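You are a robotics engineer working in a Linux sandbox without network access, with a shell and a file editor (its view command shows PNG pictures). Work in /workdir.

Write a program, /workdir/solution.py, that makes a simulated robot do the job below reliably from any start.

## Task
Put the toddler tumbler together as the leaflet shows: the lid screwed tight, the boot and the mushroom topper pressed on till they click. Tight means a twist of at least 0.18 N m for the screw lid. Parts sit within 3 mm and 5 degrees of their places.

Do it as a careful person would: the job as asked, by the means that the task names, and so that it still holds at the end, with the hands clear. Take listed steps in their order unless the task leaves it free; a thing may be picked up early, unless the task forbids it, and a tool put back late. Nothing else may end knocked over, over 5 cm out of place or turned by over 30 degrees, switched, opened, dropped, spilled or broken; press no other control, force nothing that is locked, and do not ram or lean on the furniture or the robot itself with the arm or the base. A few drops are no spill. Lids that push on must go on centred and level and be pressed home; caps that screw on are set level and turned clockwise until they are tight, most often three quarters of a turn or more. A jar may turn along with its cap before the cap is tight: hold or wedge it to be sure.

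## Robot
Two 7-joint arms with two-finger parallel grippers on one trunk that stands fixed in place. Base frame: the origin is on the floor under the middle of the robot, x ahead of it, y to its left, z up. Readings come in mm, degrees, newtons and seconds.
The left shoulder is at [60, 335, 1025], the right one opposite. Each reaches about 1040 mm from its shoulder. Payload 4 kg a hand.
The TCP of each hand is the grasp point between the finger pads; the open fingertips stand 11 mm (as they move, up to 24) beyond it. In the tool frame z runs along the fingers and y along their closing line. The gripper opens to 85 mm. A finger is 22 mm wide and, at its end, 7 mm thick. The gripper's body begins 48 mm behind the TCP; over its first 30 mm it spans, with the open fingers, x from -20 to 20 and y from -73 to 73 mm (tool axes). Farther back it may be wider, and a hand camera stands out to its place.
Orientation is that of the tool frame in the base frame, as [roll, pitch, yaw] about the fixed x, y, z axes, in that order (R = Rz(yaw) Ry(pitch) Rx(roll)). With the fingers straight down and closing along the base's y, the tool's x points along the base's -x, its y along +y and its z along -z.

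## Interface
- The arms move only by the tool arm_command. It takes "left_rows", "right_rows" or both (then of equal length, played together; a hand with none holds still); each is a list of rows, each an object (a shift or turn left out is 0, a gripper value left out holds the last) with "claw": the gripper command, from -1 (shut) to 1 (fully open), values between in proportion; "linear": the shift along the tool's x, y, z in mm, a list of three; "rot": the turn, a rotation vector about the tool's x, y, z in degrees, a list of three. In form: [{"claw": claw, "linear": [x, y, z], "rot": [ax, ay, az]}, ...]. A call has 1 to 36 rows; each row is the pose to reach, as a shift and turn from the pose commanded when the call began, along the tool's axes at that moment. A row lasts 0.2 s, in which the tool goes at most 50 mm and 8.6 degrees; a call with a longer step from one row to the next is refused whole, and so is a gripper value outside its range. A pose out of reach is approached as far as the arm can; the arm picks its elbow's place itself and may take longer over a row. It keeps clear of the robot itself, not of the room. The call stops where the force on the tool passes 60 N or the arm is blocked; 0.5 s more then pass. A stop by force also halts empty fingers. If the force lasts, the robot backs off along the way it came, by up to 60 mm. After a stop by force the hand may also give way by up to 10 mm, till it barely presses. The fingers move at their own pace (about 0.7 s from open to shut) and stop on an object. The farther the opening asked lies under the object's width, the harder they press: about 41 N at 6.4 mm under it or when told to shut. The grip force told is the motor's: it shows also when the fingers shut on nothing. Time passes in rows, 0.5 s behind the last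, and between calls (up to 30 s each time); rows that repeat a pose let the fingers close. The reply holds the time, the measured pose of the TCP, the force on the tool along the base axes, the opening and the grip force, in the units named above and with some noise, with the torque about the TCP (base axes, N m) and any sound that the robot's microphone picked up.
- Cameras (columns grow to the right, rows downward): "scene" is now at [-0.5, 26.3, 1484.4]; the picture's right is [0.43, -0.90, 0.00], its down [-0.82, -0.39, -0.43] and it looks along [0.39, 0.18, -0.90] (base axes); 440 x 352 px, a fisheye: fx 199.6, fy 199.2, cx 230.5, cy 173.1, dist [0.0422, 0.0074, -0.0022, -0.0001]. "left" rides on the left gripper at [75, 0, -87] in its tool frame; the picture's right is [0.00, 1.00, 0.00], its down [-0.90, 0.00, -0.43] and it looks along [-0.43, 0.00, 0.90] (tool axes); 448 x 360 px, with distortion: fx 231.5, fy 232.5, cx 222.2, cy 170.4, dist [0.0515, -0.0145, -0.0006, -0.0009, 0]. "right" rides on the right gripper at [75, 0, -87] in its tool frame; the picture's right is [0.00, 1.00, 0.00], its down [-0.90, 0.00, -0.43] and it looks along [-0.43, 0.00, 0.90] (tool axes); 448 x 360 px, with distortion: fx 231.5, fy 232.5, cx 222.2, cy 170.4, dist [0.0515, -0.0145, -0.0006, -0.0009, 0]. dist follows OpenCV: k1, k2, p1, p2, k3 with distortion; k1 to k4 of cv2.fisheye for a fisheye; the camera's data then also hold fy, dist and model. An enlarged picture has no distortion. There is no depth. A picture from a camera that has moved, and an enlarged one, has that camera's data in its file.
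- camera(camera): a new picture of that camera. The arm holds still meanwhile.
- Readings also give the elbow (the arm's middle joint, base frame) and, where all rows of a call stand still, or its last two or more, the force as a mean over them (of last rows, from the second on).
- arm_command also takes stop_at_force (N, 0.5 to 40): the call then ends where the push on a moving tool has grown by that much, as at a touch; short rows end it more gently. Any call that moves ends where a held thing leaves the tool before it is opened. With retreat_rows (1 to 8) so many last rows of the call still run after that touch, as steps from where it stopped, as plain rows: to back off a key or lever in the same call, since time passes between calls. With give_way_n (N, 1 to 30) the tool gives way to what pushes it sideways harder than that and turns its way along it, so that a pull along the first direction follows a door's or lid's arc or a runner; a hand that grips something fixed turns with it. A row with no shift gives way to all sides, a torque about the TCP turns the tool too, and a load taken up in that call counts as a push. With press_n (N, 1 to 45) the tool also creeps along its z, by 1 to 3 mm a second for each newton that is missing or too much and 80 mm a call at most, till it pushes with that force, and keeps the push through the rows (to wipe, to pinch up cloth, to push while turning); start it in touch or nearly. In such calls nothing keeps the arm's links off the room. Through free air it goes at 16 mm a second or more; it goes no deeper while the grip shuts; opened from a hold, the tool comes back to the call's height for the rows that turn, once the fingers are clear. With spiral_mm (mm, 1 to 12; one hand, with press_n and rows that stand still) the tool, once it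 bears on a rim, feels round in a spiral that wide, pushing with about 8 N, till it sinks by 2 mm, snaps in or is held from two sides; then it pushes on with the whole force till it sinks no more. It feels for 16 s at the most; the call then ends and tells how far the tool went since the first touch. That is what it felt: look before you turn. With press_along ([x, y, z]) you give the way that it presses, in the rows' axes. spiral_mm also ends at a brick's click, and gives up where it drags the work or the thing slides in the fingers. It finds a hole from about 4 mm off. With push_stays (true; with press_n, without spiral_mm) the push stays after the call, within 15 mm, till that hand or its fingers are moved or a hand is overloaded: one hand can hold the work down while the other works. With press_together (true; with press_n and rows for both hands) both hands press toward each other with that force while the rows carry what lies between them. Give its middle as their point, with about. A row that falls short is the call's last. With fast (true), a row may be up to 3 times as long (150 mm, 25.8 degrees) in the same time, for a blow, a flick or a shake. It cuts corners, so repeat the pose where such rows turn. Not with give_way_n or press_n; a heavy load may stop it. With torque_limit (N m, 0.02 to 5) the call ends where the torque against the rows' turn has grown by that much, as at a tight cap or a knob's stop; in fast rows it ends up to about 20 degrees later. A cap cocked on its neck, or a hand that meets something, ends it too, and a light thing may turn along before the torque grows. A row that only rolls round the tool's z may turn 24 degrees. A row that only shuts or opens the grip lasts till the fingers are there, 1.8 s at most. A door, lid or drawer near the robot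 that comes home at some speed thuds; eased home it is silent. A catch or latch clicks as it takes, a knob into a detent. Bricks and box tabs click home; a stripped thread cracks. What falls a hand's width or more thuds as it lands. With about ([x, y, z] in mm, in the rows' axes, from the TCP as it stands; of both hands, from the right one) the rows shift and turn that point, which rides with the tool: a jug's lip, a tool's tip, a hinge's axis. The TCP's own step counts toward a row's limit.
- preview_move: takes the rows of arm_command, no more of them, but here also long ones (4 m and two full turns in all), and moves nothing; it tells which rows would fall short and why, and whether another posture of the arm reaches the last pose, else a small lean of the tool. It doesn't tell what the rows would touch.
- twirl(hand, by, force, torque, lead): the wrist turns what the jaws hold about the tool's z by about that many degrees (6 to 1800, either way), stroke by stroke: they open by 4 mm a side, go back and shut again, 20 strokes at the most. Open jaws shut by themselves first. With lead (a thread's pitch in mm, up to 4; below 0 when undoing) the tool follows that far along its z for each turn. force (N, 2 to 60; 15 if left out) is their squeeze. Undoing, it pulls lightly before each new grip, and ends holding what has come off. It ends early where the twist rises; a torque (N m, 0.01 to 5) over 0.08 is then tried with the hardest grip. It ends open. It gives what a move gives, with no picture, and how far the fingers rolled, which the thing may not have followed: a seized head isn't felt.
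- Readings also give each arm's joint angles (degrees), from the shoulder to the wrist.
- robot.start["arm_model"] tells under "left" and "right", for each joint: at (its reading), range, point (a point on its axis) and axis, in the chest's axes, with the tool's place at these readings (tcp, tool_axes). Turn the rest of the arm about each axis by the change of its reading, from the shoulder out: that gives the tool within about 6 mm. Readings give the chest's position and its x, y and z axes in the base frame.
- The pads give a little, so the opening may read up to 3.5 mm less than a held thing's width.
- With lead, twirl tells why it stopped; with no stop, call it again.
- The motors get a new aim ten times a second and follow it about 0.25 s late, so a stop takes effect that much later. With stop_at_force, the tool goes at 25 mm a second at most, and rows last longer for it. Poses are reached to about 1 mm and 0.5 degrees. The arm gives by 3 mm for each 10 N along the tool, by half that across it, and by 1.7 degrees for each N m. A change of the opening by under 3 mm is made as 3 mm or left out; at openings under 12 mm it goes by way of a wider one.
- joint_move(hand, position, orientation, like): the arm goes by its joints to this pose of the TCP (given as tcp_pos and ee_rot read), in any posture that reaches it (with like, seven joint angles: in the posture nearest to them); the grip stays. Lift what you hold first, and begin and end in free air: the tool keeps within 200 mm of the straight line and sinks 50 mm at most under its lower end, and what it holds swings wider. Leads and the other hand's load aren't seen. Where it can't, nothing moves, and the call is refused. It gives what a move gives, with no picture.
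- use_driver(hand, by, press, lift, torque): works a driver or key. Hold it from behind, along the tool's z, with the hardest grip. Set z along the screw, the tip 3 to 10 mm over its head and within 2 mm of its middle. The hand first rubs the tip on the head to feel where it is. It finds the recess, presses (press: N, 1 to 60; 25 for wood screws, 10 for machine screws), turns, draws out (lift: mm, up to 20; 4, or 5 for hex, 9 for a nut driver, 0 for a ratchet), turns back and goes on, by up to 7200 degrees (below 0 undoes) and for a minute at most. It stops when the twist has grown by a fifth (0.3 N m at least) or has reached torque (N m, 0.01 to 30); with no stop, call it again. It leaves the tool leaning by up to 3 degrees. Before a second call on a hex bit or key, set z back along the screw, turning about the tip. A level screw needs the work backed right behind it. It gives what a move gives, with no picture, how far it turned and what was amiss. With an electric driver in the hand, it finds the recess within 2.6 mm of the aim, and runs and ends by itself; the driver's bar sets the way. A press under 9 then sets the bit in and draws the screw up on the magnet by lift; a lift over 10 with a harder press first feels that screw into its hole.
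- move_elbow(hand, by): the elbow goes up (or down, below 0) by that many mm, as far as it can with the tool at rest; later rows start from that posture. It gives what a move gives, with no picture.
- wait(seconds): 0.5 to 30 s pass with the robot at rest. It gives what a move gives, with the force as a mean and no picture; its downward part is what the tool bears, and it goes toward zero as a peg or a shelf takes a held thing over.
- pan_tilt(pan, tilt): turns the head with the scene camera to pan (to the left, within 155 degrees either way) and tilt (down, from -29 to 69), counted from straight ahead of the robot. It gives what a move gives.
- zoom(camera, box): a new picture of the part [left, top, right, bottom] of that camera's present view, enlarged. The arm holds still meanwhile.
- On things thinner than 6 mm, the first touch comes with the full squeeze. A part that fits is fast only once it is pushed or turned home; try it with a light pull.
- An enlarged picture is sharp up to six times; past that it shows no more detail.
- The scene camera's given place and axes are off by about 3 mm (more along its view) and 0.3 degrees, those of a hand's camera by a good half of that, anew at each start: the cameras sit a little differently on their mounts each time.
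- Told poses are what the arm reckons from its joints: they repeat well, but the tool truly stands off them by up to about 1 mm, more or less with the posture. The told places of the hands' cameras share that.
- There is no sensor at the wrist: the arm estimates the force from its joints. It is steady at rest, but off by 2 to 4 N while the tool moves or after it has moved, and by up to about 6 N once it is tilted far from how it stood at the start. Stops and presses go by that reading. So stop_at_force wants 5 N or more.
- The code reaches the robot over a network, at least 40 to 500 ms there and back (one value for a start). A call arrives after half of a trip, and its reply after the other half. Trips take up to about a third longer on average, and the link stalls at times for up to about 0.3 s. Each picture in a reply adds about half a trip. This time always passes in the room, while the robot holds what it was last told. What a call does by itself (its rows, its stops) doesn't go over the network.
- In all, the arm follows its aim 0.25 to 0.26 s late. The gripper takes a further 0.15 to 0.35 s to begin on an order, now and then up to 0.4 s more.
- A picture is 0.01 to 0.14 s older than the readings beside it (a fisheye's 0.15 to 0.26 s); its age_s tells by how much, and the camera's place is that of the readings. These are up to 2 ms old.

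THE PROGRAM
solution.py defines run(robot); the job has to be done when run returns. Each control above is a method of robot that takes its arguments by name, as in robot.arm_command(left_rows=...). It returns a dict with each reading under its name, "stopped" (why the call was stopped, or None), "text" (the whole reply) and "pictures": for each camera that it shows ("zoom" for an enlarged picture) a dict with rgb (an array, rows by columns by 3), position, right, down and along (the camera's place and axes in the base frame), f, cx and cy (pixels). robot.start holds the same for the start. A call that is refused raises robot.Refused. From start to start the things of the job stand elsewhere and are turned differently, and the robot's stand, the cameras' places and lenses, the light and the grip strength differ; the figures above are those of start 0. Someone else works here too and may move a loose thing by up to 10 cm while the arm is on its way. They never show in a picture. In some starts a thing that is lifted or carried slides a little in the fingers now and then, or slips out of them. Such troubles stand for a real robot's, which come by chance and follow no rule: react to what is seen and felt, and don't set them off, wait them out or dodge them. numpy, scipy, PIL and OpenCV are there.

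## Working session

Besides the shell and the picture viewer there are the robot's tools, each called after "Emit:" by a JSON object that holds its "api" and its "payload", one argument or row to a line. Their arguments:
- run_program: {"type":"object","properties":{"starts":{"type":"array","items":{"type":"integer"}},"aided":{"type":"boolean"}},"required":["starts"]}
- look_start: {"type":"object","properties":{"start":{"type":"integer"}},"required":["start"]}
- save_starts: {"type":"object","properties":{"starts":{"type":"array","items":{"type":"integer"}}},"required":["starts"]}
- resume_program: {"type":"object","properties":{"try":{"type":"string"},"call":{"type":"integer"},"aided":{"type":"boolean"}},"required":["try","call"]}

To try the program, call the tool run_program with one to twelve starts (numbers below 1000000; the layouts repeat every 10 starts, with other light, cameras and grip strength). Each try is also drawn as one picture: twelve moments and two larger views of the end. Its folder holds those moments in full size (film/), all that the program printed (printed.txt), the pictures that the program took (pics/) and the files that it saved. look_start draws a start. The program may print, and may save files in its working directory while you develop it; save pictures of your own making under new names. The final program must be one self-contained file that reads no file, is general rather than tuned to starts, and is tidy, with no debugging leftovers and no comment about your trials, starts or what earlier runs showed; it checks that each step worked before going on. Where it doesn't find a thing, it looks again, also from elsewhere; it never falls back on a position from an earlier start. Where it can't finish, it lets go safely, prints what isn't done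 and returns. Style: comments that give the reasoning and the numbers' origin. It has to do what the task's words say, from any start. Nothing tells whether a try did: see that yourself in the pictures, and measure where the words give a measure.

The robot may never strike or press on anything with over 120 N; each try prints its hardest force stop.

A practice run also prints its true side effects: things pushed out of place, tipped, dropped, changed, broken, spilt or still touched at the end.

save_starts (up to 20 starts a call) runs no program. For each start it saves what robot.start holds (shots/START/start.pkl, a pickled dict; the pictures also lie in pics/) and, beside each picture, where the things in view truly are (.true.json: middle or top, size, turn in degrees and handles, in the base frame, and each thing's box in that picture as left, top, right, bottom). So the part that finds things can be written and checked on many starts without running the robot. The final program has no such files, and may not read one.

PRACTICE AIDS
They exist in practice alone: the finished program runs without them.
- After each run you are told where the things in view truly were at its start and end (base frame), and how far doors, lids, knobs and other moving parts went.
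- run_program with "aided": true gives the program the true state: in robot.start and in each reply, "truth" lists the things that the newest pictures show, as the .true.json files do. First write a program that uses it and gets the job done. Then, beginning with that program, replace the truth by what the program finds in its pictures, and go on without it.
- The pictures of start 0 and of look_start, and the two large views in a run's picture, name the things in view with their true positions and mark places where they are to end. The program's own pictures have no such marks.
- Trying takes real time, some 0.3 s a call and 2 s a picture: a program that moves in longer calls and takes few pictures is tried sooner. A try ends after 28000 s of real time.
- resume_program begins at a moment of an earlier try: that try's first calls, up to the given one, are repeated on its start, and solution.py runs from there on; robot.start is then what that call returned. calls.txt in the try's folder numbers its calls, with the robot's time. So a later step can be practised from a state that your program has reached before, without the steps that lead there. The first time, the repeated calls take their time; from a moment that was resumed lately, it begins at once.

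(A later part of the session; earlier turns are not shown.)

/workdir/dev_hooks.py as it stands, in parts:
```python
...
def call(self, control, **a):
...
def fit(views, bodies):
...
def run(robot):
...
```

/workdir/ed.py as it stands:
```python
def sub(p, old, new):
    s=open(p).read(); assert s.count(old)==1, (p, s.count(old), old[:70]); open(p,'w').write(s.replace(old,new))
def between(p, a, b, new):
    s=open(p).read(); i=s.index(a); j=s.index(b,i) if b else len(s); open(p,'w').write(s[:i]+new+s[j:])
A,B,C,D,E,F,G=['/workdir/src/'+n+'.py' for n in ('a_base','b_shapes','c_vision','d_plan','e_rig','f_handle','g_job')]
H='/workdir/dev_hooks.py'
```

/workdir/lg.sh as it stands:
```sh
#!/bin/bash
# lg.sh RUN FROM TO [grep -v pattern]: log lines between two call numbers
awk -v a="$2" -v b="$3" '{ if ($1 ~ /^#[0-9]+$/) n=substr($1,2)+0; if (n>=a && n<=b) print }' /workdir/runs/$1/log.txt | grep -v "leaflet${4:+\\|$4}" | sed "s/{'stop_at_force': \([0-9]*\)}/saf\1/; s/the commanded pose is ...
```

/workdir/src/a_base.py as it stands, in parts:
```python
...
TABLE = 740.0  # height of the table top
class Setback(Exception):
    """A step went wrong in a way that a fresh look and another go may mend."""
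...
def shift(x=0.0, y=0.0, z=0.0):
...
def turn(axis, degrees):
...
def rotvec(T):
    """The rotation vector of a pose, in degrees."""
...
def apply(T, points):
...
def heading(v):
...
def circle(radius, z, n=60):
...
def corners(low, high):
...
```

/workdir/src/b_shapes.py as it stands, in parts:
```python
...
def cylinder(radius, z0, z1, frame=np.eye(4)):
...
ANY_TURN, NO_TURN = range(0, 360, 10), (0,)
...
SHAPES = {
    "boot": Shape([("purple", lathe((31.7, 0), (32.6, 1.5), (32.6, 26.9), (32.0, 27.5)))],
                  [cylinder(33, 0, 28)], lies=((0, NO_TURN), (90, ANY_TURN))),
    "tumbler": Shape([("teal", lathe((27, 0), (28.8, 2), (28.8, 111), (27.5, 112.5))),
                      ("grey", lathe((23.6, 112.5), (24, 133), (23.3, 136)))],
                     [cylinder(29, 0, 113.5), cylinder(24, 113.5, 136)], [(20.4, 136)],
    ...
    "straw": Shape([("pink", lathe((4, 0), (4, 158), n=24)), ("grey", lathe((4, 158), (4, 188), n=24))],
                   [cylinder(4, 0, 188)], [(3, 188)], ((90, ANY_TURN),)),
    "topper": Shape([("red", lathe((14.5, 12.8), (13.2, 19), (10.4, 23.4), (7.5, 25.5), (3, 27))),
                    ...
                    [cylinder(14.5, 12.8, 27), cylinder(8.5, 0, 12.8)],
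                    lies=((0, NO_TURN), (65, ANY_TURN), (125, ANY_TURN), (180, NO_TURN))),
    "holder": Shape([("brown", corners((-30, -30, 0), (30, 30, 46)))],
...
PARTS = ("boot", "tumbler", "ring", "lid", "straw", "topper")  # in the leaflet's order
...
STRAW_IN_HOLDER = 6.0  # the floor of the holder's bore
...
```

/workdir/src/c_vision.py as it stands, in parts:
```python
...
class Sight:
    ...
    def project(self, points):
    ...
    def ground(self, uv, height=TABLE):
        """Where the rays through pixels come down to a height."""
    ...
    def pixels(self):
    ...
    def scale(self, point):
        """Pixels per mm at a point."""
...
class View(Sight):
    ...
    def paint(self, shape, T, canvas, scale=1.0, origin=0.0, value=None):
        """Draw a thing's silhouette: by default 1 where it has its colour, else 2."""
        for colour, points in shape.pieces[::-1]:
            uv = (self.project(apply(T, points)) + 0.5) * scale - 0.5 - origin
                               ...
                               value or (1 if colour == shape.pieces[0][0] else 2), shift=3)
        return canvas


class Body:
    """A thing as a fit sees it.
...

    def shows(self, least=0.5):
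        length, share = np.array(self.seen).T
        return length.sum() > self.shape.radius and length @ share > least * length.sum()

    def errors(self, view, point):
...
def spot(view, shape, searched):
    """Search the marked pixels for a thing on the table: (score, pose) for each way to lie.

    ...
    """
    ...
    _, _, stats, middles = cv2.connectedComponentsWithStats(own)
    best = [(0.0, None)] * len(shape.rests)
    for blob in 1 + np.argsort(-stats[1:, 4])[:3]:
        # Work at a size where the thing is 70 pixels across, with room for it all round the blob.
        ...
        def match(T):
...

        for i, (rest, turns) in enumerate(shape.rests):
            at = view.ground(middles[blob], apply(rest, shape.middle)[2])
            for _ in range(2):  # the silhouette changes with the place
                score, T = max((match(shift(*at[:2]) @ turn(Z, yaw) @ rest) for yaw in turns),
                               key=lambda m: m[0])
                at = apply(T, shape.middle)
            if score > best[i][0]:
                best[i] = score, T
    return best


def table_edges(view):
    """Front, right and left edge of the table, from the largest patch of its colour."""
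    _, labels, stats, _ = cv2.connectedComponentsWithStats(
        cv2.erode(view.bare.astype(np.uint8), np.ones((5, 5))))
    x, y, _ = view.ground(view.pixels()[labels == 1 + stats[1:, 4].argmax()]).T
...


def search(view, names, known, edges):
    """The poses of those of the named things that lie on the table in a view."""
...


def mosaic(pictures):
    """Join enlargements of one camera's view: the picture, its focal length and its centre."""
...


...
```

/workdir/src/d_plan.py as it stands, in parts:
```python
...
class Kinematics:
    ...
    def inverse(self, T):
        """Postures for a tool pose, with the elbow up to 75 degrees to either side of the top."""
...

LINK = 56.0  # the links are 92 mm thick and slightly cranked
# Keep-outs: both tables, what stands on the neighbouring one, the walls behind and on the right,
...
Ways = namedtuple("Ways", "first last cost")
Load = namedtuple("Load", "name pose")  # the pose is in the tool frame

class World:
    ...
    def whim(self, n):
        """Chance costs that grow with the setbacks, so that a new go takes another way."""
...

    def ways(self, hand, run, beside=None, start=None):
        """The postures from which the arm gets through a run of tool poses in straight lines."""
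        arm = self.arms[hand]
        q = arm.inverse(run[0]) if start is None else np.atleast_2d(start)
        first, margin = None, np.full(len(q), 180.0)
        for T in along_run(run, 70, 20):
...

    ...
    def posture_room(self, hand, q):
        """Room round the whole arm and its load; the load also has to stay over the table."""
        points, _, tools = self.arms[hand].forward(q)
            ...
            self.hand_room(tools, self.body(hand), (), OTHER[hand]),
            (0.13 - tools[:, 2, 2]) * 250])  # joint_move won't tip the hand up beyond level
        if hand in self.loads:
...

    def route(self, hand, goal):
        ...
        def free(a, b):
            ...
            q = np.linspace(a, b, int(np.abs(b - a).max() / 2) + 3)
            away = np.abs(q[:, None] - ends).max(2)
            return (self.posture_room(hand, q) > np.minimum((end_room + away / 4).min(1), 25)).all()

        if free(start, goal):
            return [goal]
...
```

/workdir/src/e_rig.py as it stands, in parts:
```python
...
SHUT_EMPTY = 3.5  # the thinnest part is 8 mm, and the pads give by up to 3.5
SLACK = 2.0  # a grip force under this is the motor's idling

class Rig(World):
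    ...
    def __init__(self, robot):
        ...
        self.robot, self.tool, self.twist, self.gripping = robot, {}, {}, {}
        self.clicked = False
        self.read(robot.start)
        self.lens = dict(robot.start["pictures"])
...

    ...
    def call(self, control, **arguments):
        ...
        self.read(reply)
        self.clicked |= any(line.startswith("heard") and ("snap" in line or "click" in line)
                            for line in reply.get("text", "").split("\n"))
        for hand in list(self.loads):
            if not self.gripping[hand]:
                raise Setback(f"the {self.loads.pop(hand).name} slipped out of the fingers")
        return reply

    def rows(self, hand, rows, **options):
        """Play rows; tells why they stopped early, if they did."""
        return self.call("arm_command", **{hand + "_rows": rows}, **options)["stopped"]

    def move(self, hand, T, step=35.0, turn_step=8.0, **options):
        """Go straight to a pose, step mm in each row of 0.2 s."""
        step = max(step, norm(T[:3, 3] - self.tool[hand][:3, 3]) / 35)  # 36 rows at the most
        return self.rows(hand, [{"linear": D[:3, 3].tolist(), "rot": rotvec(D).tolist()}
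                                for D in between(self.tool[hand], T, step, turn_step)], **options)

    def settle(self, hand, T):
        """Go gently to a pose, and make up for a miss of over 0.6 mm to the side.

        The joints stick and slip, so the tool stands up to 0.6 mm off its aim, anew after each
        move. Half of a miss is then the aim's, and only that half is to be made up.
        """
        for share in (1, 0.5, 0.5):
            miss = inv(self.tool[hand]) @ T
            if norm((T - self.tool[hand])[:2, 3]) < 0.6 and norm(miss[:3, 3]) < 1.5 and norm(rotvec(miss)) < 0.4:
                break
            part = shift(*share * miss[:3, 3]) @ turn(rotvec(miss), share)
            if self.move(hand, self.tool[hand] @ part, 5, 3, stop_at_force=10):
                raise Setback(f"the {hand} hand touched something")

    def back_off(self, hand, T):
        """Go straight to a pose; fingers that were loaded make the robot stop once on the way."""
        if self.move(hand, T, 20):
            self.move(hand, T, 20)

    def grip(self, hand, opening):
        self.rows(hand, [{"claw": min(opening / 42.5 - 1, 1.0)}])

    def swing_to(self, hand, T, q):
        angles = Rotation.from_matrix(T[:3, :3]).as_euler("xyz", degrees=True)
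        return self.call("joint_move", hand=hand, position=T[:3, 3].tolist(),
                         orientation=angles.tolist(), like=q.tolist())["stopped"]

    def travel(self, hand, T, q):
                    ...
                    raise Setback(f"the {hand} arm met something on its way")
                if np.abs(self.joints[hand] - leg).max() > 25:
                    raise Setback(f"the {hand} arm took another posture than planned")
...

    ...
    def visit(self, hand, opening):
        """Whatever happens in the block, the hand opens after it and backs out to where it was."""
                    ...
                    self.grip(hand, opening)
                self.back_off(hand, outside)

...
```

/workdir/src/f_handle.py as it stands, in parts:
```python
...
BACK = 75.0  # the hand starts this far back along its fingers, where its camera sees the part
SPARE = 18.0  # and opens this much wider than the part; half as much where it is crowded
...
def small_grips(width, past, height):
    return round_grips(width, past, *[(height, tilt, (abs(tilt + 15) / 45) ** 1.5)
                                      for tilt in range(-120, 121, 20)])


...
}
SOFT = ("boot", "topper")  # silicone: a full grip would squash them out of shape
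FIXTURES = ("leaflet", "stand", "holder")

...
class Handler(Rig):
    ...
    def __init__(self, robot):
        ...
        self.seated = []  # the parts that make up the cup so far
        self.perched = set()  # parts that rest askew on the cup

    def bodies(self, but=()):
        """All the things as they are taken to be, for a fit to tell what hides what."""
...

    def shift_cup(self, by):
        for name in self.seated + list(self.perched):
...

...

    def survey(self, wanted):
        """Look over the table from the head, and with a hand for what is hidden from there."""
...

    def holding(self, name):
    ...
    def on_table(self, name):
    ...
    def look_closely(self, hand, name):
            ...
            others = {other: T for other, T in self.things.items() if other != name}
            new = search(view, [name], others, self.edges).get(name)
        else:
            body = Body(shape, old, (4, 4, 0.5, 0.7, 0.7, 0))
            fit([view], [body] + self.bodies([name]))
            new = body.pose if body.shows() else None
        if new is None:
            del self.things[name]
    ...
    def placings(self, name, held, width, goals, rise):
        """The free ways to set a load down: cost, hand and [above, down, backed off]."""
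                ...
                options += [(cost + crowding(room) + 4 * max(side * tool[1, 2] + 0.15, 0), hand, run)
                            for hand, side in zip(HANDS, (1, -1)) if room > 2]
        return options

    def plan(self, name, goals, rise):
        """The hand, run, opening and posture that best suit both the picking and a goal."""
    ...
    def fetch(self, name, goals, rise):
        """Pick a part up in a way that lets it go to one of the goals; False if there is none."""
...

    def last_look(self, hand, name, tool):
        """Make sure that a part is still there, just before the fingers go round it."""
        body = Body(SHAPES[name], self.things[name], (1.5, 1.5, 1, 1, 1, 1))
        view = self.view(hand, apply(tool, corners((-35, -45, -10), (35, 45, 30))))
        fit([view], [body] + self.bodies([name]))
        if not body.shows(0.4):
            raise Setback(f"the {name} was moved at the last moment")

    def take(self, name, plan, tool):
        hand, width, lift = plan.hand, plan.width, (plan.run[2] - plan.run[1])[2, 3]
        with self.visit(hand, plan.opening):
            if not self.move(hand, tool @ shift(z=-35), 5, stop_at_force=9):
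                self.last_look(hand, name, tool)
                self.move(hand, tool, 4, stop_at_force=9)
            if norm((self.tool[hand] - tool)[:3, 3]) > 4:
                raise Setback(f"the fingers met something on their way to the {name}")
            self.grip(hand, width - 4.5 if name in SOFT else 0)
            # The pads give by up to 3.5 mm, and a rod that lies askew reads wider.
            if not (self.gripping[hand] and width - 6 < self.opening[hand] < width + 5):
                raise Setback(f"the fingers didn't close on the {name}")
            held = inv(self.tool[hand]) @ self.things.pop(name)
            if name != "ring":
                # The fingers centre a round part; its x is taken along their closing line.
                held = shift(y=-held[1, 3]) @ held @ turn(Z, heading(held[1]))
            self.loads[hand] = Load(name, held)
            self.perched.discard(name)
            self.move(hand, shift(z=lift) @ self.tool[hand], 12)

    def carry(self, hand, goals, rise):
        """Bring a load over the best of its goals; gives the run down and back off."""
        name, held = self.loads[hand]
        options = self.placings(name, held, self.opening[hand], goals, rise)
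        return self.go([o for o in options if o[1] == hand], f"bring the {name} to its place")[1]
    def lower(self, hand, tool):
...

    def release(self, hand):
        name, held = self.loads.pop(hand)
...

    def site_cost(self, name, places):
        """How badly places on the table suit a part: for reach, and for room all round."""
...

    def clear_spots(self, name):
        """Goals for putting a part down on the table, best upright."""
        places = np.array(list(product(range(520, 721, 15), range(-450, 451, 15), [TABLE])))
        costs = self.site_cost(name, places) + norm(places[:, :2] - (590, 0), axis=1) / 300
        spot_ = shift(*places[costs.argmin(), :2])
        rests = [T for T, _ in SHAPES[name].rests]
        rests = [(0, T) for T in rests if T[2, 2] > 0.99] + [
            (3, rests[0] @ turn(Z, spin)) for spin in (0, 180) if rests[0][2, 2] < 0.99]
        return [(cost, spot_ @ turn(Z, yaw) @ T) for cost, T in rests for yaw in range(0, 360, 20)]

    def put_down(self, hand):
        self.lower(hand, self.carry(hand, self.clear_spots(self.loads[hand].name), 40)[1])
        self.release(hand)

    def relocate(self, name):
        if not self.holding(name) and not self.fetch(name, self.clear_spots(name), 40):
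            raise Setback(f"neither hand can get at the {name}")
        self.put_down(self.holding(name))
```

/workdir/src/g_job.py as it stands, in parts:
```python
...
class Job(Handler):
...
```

View /workdir/pics/a.png

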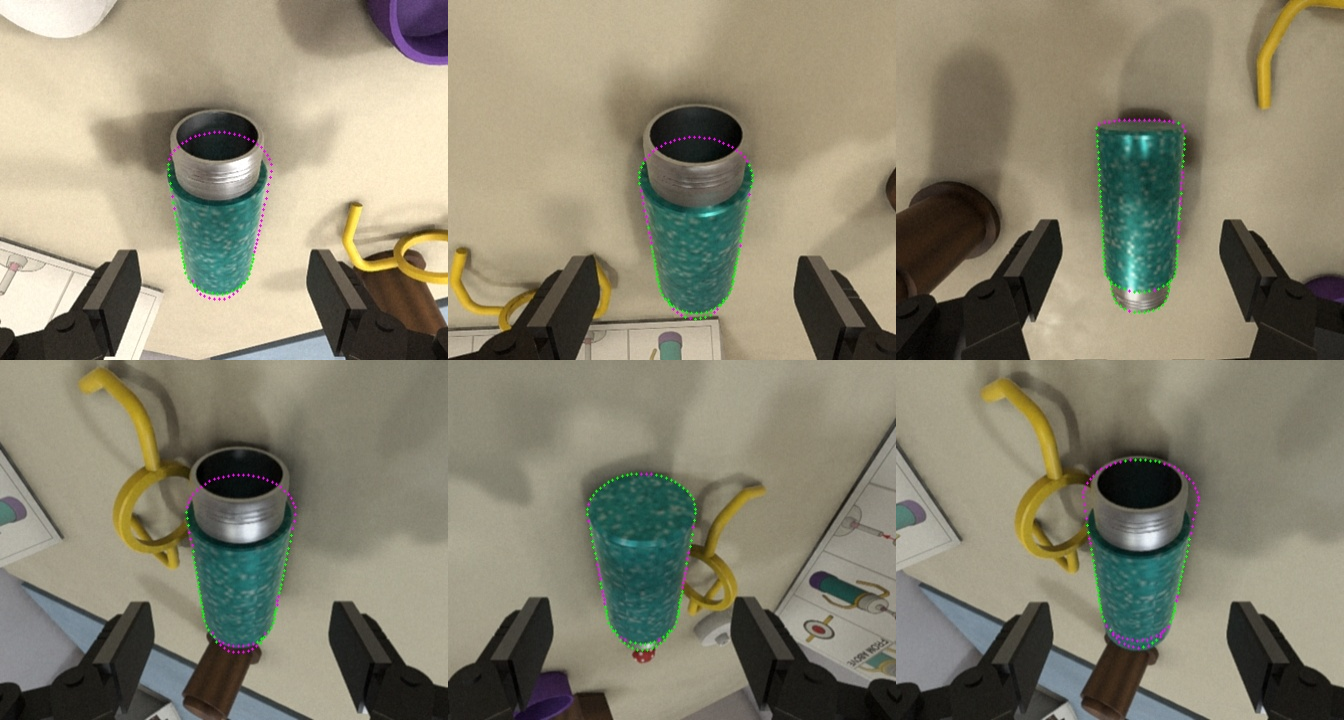

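```bash
cd /workdir && ./lg.sh 023_start0 0 999 ">\|END"; grep -A1 "torque_limit" runs/021_start7/log.txt | grep -o "T[-0-9.]*/[-0-9.]* op[0-9./]*" | paste - - | tail -15 | tr '\n' ';'; echo; grep -A1 "torque_limit" runs/021_start1/log.txt | grep -o "T[-0-9.]*/[-0-9.]* op[0-9./]*" | paste - - | tail -6 | tr '\n' ';'; grep -h "torque_limit.*stopped" runs/021_*/log.txt | head -2 | cut -c1-250
```

```text
#335 592.5 arm_c l claw40 p[581.8,28.3,997.8] F[2.1,-0.8,0.5] T0.09/0.19 op40.0/0.1 
#336 597.7 arm_c l x23 saf7 p[581.7,28.3,953.1] F[-0.1,0.3,1.5] T0.1/0.19 op40.0/0.0 
#337 602.6 arm_c l x22 saf7 p[581.4,28.4,910.8] F[2.4,-1.7,2.9] T0.09/0.19 op40.0/0.1 
#338 605.3 arm_c l x8 {'press_n': 20} p[582.4,27.7,910.0] F[-2.0,2.8,21.4] T0.12/0.2 op38.4/9.4 heard: snap
#339 607.5 arm_c l x8 {'press_n': 30} p[582.5,27.6,909.9] F[-3.1,3.7,29.9] T0.13/0.19 op38.4/9.2 
#340 609.7 arm_c l x8 {'press_n': 38} p[583.3,27.3,909.6] F[-4.8,4.9,38.1] T0.11/0.2 op39.1/12.2 
#341 612.0 arm_c l x8 {'press_n': 45} p[584.0,26.7,908.7] F[-4.3,2.7,48.1] T-0.01/0.16 op41.5/14.9 
#342 613.3 arm_c l x1 p[584.1,26.7,909.2] F[1.4,0.6,23.1] T0.09/0.16 op42.5/5.1 
#343 614.3 arm_c l x3 p[581.5,28.2,939.5] F[-0.7,-0.4,-0.2] T0.07/0.14 op40.0/0.1 STOP2 the held thing left the tool; one
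real 23 cpu 0 sim 614.3 calls 343
T0.01/-0.36 op56.9/16.7	T0.08/-0.39 op67.9/0.0;T0.33/-0.38 op56.9/17.4	T0.14/-0.08 op67.9/0.0;T0.2/-0.46 op56.9/17.7	T-0.03/-0.05 op67.9/0.1;T0.2/-0.43 op56.9/17.9	T0.0/-0.12 op67.9/0.0;T0.06/-0.32 op56.9/17.9	T0.01/-0.1 op67.9/0.0;T0.09/-0.25 op56.9/17.6	T-0.01/-0.01 op68.2/0.0;T0.3/-0.33 op56.9/17.6	T-0.06/-0.09 op68.2/0.1;T0.22/-0.51 op56.9/17.1	T-0.02/-0.21 op68.2/0.0;T0.04/-0.48 op56.9/18.0	T0.01/-0.16 op68.2/0.2;T0.1/-0.43 op56.9/17.1	T-0.17/-0.33 op68.2/0.1;T0.16/-0.52 op56.9/17.6	T-0.22/-0.37 op68.2/0.1;T0.2/-0.45 op56.9/17.8	T-0.06/-0.24 op68.2/0.0;T0.03/-0.52 op56.9/17.9	T-0.18/-0.28 op68.2/0.1;T0.18/-0.36 op56.9/17.4	T-0.01/-0.17 op67.9/0.1;T0.32/-0.53 op56.9/18.7	T-0.1/-0.24 op68.2/0.0;
T-0.19/0.81 op56.8/17.8	T-0.25/0.77 op68.0/0.1;T-0.23/0.8 op56.8/17.6	T-0.32/0.83 op68.0/0.1;T0.14/0.13 op56.8/16.4	T-0.25/0.59 op68.0/0.0;T-0.07/0.1 op56.8/18.6	T-0.25/0.43 op68.0/0.1;T0.36/0.06 op56.8/18.7	T-0.15/0.41 op68.0/0.0;T0.08/0.19 op56.8/17.2	T-0.28/0.54 op68.0/0.1;
```

```bash
cd /workdir
python3 - <<'EOF'
from ed import *
# ---- vision
between(C,'        for colour, points in shape.pieces[::-1]:','        return canvas','''        eye = apply(inv(T), self.camera[:3, 3])
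        for colour, points in sorted(shape.pieces, key=lambda piece: -norm(piece[1].mean(0) - eye)):
            uv = (self.project(apply(T, points)) + 0.5) * scale - 0.5 - origin
            cv2.fillConvexPoly(canvas, cv2.convexHull((uv * 8).astype(np.int32)),
                               value or (1 if colour == shape.pieces[0][0] else 2), shift=3)
''')
sub(C,'''    def shows(self, least=0.5):
        length, share = np.array(self.seen).T
        return length.sum() > self.shape.radius and length @ share > least * length.sum()
''','''    def support(self, least=0.5):
        """The length of outline that shows beyond the least share."""
        length, share = np.array(self.seen).T
        return length @ (share - least) * (length.sum() > self.shape.radius)

    def shows(self, least=0.5):
        return self.support(least) > 0
''')
sub(C,'"""Search the marked pixels for a thing on the table: (score, pose) for each way to lie.','"""Search the marked pixels for a thing on the table: (way to lie, score, pose) of the best.')
sub(C,"    best = [(0.0, None)] * len(shape.rests)\n","    best = {}\n")
between(C,'        for i, (rest, turns) in enumerate(shape.rests):','def table_edges','''        for i, (rest, turns) in enumerate(shape.rests):
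            at = view.ground(middles[blob], apply(rest, shape.middle)[2])
            for _ in range(2):  # the silhouette changes with the place
                matches = [match(shift(*at[:2]) @ turn(Z, yaw) @ rest) for yaw in turns]
                score, T = max(matches, key=lambda m: m[0])
                at = apply(T, shape.middle)
            # End for end, a lying thing has much the same silhouette: its edges have to tell.
            reverse = [m for m in matches if norm(rotvec(inv(T) @ m[1])) > 120]
            for end, group in enumerate((matches, reverse)):
                best[i, end] = max(group + [best.get((i, end), (0, None))], key=lambda m: m[0])
    top = max([score for score, _ in best.values()], default=0)
    return [(i, score, T) for (i, _), (score, T) in best.items() if score > top / 2]


''')
between(C,'def search','def mosaic','''def search(view, name, known, edges):
    """The pose of a thing on the table, if a view shows it among the known ones."""
    x, y, _ = np.moveaxis(view.ground(view.pixels()), 2, 0)
    covered = ((x < edges[0]) | (x > 1170) | (y < edges[1]) | (y > edges[2])).astype(np.uint8)
    for centre, radius in zip(*view.balls):
        if apply(inv(view.camera), centre)[2] > 1.2 * radius + 10:
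            cv2.circle(covered, view.project(centre).astype(int).tolist(),
                       int((1.15 * radius + 2) * view.scale(centre)), 1, -1)
    # The leaflet's drawings, and the bright ends of tumbler and straw, would pass for parts.
    others = [Body(SHAPES[other], T) for other, T in known.items()]
    for body in others:
        view.paint(body.shape, body.pose, covered, value=1)
    shape, choices = SHAPES[name], [(0, None)]
    for i, score, T in spot(view, shape, cv2.dilate(covered, np.ones((5, 5))) == 0):
        body = Body(shape, T, (4, 4, 0, 0, 0, 6 * (len(shape.rests[i][1]) > 1)))
        fit([view], [body] + others)
        if body.shows():
            # The coarser the picture, the more speaks for the usual way to lie.
            odds = 1 if i else 1.1 + 0.4 / view.scale(T[:3, 3])
            choices.append((score * body.seen[0][1] ** 2 * odds, body.pose))
    return max(choices, key=lambda choice: choice[0])[1]


''')
sub(B,'lies=((0, NO_TURN), (65, ANY_TURN), (125, ANY_TURN), (180, NO_TURN))),','lies=((0, NO_TURN), (65, ANY_TURN), (180, NO_TURN))),')
sub(B,"[cylinder(4, 0, 188)], [(3, 188)], ((90, ANY_TURN),)),","[cylinder(4, 0, 188)], [(3, 188)], ((90, ANY_TURN),)),")
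# ---- plan
sub(D,'Load = namedtuple("Load", "name pose")  # the pose is in the tool frame','Load = namedtuple("Load", "name pose opening")  # the pose is in the tool frame')
sub(D,"            name, held = self.loads[hand]\n","            name, held, _ = self.loads[hand]\n")
sub(D,'''        arm = self.arms[hand]
        q = arm.inverse(run[0]) if start is None else np.atleast_2d(start)
''','''        arm = self.arms[hand]
        q = arm.inverse(run[0]) if run[0][2, 2] < LEVEL else ()
''')
sub(D,"def ways(self, hand, run, beside=None, start=None):","def ways(self, hand, run, beside=None):")
sub(D,"(0.13 - tools[:, 2, 2]) * 250])  # joint_move won't tip the hand up beyond level","25 + (LEVEL - tools[:, 2, 2]) * 250])")
sub(D,"LINK = 56.0","LEVEL = 0.03  # joint_move refuses to tip the fingers up by more than about this slope\nLINK = 56.0")
sub(D,'"""Room round the whole arm and its load; the load also has to stay over the table."""','"""Room round the whole arm. Tipping the hand up, or a load off the table, uses it up too."""')
sub(D,'''            away = np.abs(q[:, None] - ends).max(2)
            return (self.posture_room(hand, q) > np.minimum((end_room + away / 4).min(1), 25)).all()
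''','''            away = np.abs(q[:, None] - ends).max(2)
            need = end_room + away * np.maximum(0.25, -end_room / 12)
            return (self.posture_room(hand, q) > np.minimum(need.min(1), 25)).all()
''')
# ---- rig
sub(E,"SLACK = 2.0  # a grip force under this is the motor's idling","SLACK = 0.8  # idle fingers read up to 0.3 N, and those on soft silicone 2 N or more")
sub(E,"        self.clicked = False\n","        self.snaps = 0  # snap fits heard to click home, less those heard to pop apart\n        self.sounds = 0\n")
between(E,"        self.clicked |= any(","    def settle",'''        for line in reply.get("text", "").split("\\n"):
            if line.startswith("heard"):
                clicks, pops = line.count("snap") + line.count("click"), line.count("pop")
                self.snaps, self.sounds = self.snaps + clicks - pops, self.sounds + clicks + pops
        for hand, load in list(self.loads.items()):
            if not self.gripping[hand] or self.opening[hand] < load.opening - 6:
                raise Setback(f"the {self.loads.pop(hand).name} slipped out of the fingers")
        return reply

    def rows(self, hand, rows, **options):
        """Play rows; tells why they stopped early, if they did."""
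        return self.call("arm_command", **{hand + "_rows": rows}, **options)["stopped"]

    def persist(self, motion):
        """Make a motion, again if it was cut short for a lost load although none is missing.

        The robot says so whenever a force on the fingers fades, as on silicone or after a press.
        """
        for _ in range(4):
            stopped = motion()
            if "left the tool" not in (stopped or ""):
                break
            self.call("wait", seconds=0.5)
        return stopped

    def move(self, hand, T, step=35.0, turn_step=8.0, **options):
        """Go straight to a pose, step mm in each row of 0.2 s; tells why it stopped, if it did."""
        step = max(step, norm(T[:3, 3] - self.tool[hand][:3, 3]) / 35)  # 36 rows at the most
        return self.persist(lambda: self.rows(
            hand, [{"linear": D[:3, 3].tolist(), "rot": rotvec(D).tolist()}
                   for D in between(self.tool[hand], T, step, turn_step)], **options))

''')
between(E,"    def settle","    def grip",'''    def settle(self, hand, T, point=np.zeros(3)):
        """Go gently to a pose, and make up for it if a point of the tool is off to the side.

        The joints stick and slip, so the tool stands up to 0.6 mm off its aim, anew after each
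        move. Half of a miss is then the aim's, and only that half is to be made up.
        """
        for share in (1, 0.5, 0.5):
            miss, off = inv(self.tool[hand]) @ T, apply(T, point) - apply(self.tool[hand], point)
            if norm(off[:2]) < 0.6 and abs(off[2]) < 1.5 and norm(rotvec(miss)) < 0.5:
                break
            part = shift(*share * miss[:3, 3]) @ turn(rotvec(miss), share)
            if self.move(hand, self.tool[hand] @ part, 5, 3, stop_at_force=10):
                raise Setback(f"the {hand} hand touched something")

''')
sub(E,'''        return self.call("joint_move", hand=hand, position=T[:3, 3].tolist(),
                         orientation=angles.tolist(), like=q.tolist())["stopped"]
''','''        return self.persist(lambda: self.call("joint_move", hand=hand, position=T[:3, 3].tolist(),
                                              orientation=angles.tolist(), like=q.tolist())["stopped"])
''')
sub(E,"leg).max() > 25:","leg).max() > 45:")
sub(E,"self.back_off(hand, outside)","self.move(hand, outside, 20)")

# ---- handler
sub(F,'''                                      for tilt in range(-120, 121, 20)])''','''                                      for tilt in (-20, 0, -40, 20, 40, *range(60, 141, 10),
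                                                   *range(-60, -141, -10))])''')
sub(F,'''SOFT = ("boot", "topper")  # silicone: a full grip would squash them out of shape
''','''# Silicone parts are squeezed by only so much: a full grip would squash them out of shape.
SQUEEZE = {"boot": 8.0, "topper": 6.0}
# Tilts at which a part can be let go on the table. A hand turns a small part by some 110 degrees
# at a time, so one that has fallen on its head is first laid on its side.
SET_DOWN = {"boot": (0, 20, 40, 90), "tumbler": (0, 90), "ring": (66.8,), "lid": (0, 20, 40, 90),
            "straw": (90,), "topper": (0, 15, 65, 70, 75)}
''')
between(F,'    def shift_cup','    def survey','''    def find(self, views, name, guesses, doubt, carrier=None, least=0.5):
        """The best pose of a thing that is fitted from each of some guesses, if it shows."""
        bodies = [Body(SHAPES[name], T, doubt, carrier) for T in guesses]
        for body in bodies:
            fit(views, [body] + self.bodies([name]))
        best = max(bodies, key=lambda body: body.support(least))
        return best.pose if best.shows(least) else None

    def shift_cup(self, by):
        for name in self.seated + list(self.perched):
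            self.things[name] = shift(*by[:2]) @ self.things[name]

    def find_cup(self, view, known):
        """Follow the half-built cup if it has been moved, and its handles if it was turned."""
        cup = search(view, "cup", known, self.edges)
        if cup is not None and norm((cup - self.things["boot"])[:2, 3]) > 10:
            self.shift_cup((cup - self.things["boot"])[:3, 3])
            if "ring" in self.seated:
                turns = [self.things["ring"] @ turn(Z, yaw) for yaw in range(0, 180, 10)]
                ring = self.find([view], "ring", turns, (0, 0, 0, 0, 0, 6), least=0.3)
                self.things["ring"] = turns[0] if ring is None else ring

    def take_stock(self, view, names):
        """Update the named things from a view. One that doesn't show keeps its last place."""
        cup = self.seated + list(self.perched) if len(self.seated) > 1 or self.perched else []
        known = {load.name: self.tool[hand] @ load.pose for hand, load in self.loads.items()}
        known.update({name: T for name, T in self.things.items() if name not in (*names, *cup)})
        if "tumbler" in self.seated and "boot" in names:
            self.find_cup(view, known)
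        known.update({name: self.things[name] for name in cup})
        # Plain things come first, as they cover up what might pass for the faint, white lid.
        for name in FIXTURES + ("tumbler", "boot", "ring", "topper", "straw", "lid"):
            if name in names and name not in known:
                T = None
                if name == "straw" and "holder" in self.things:
                    T = self.find([view], name, [self.things["holder"] @ shift(z=STRAW_IN_HOLDER)],
                                  (1, 1, 0, 1, 1, 0), least=0.4)
                if T is None:
                    T = search(view, name, known, self.edges)
                if T is not None:
                    known[name] = self.things[name] = T

''')
sub(F,'''            new = search(view, [name], others, self.edges).get(name)
        else:
            body = Body(shape, old, (4, 4, 0.5, 0.7, 0.7, 0))
            fit([view], [body] + self.bodies([name]))
            new = body.pose if body.shows() else None
''','''            new = search(view, name, others, self.edges)
        else:
            new = self.find([view], name, [old], (4, 4, 0.5, 0.7, 0.7, 0))
''')
between(F,'    def last_look','    def carry','''    def last_look(self, hand, name, tool):
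        """Make sure that a part is still there, just before the fingers go round it."""
        view = self.view(hand, apply(tool, corners((-35, -45, -10), (35, 45, 30))))
        if self.find([view], name, [self.things[name]], (1.5, 1.5, 1, 1, 1, 1), least=0.4) is None:
            raise Setback(f"the {name} was moved at the last moment")

    def take(self, name, plan, tool):
        hand, width, lift = plan.hand, plan.width, (plan.run[2] - plan.run[1])[2, 3]
        with self.visit(hand, plan.opening):
            if not self.move(hand, tool @ shift(z=-35), 5, stop_at_force=9):
                self.last_look(hand, name, tool)
                self.move(hand, tool, 4, stop_at_force=9)
            if norm((self.tool[hand] - tool)[:3, 3]) > 4:
                raise Setback(f"the fingers met something on their way to the {name}")
            squeeze = SQUEEZE.get(name, 0)
            self.grip(hand, width - squeeze if squeeze else 0)
            # The pads give by up to 3.5 mm, and a rod that lies askew reads wider.
            if not (self.gripping[hand] and -4.7 - squeeze < self.opening[hand] - width < 5):
                raise Setback(f"the fingers didn't close on the {name}")
            held = inv(self.tool[hand]) @ self.things.pop(name)
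            if name != "ring":
                # The fingers centre a round part; its x is taken along their closing line.
                held = shift(y=-held[1, 3]) @ held @ turn(Z, heading(held[1]))
            self.loads[hand], self.fumbles = Load(name, held, self.opening[hand]), 0
            self.perched.discard(name)
            self.move(hand, shift(z=lift) @ self.tool[hand], 12)

''')
sub(F,"        name, held = self.loads[hand]\n        options = self.placings(name, held, self.opening[hand], goals, rise)","        name, held, opening = self.loads[hand]\n        options = self.placings(name, held, opening + SQUEEZE.get(name, 0), goals, rise)")
between(F,'    def release','    def site_cost','''    def withdraw(self, hand, load):
        """Open the fingers from a load, and take them back."""
        self.grip(hand, load.opening + SQUEEZE.get(load.name, 0) + SPARE)
        self.move(hand, self.tool[hand] @ shift(z=-BACK), 15)
        self.booked[hand] = []

    def release(self, hand):
        load = self.loads.pop(hand)
        self.things[load.name] = self.tool[hand] @ load.pose
        self.withdraw(hand, load)

''')
between(F,'    def clear_spots',None,'''    def clear_spots(self, name):
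        """Goals for putting a part down on the table, the more upright the better."""
        places = np.array(list(product(range(520, 721, 15), range(-450, 451, 15), [TABLE])))
        costs = (self.site_cost(name, places) + norm(places[:, :2] - (590, 0), axis=1) / 300
                 + self.whim(len(places)))
        place, shape = shift(*places[costs.argmin(), :2]), SHAPES[name]
        return [(tilt / 20, place @ turn(Z, yaw) @ shape.on_table(rest @ shift(*-shape.middle)))
                for tilt in SET_DOWN[name] for yaw in range(0, 360, 20)
                for rest in [turn(X, tilt), turn(X, -tilt)][:1 + (tilt > 0)]]

    def put_down(self, hand):
        self.lower(hand, self.carry(hand, self.clear_spots(self.loads[hand].name), 40)[1])
        self.release(hand)

    def relocate(self, name):
        """Move a part to a clear spot or, if it is hemmed in, the nearest loose part instead."""
        def gap(other):
            return norm(self.things[other][:3, 3] - self.things[name][:3, 3])

        if not self.holding(name):
            near = sorted((other for other in PARTS if other in self.things and self.on_table(other)
                           and other not in self.seated + [name] and gap(other) < 180), key=gap)
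            if not any(self.fetch(part, self.clear_spots(part), 40) for part in [name] + near):
                raise Setback(f"neither hand can get at the {name}")
        self.put_down(next(iter(self.loads)))
''')
sub(F,'''        self.perched = set()  # parts that rest askew on the cup
''','''        self.perched = set()  # parts that rest askew on the cup
        self.fumbles = 0  # goes at fitting the part that is held
''')
sub(F,"room > 2]\n        return options","room > 2]\n        return options")
EOF
grep -n "clicked\|Load(" src/*.py | cut -c1-140
```

```text
src/f_handle.py:288:            self.loads[hand], self.fumbles = Load(name, held, self.opening[hand]), 0
src/g_job.py:81:        self.loads[hand] = Load(name, load.pose)
src/g_job.py:121:        self.clicked = False
src/g_job.py:167:        if self.clicked:
src/g_job.py:182:                if self.clicked:
```

```bash
cd /workdir && ls && wc -l src/*
```

```text
__pycache__
build.sh
data
dev_collect.py
dev_hooks.py
devlib.py
e1.py
e10.py
e2.py
e3.py
e4.py
e5.py
e6.py
e7.py
e8.py
e9.py
ed.py
fake.py
fk.sh
geo.py
kin0.py
lay.py
lg.sh
lib0.py
meas.py
mk.sh
mont.py
pics
runs
shape_fit.py
shots
solution.py
src
start0
summ.py
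t2.py
t3.py
t4.py
t5.py
t6.py
t7.py
t8.py
t9.py
  104 src/a_base.py
  161 src/b_shapes.py
  372 src/c_vision.py
  259 src/d_plan.py
  186 src/e_rig.py
  359 src/f_handle.py
  308 src/g_job.py
 1749 total
```

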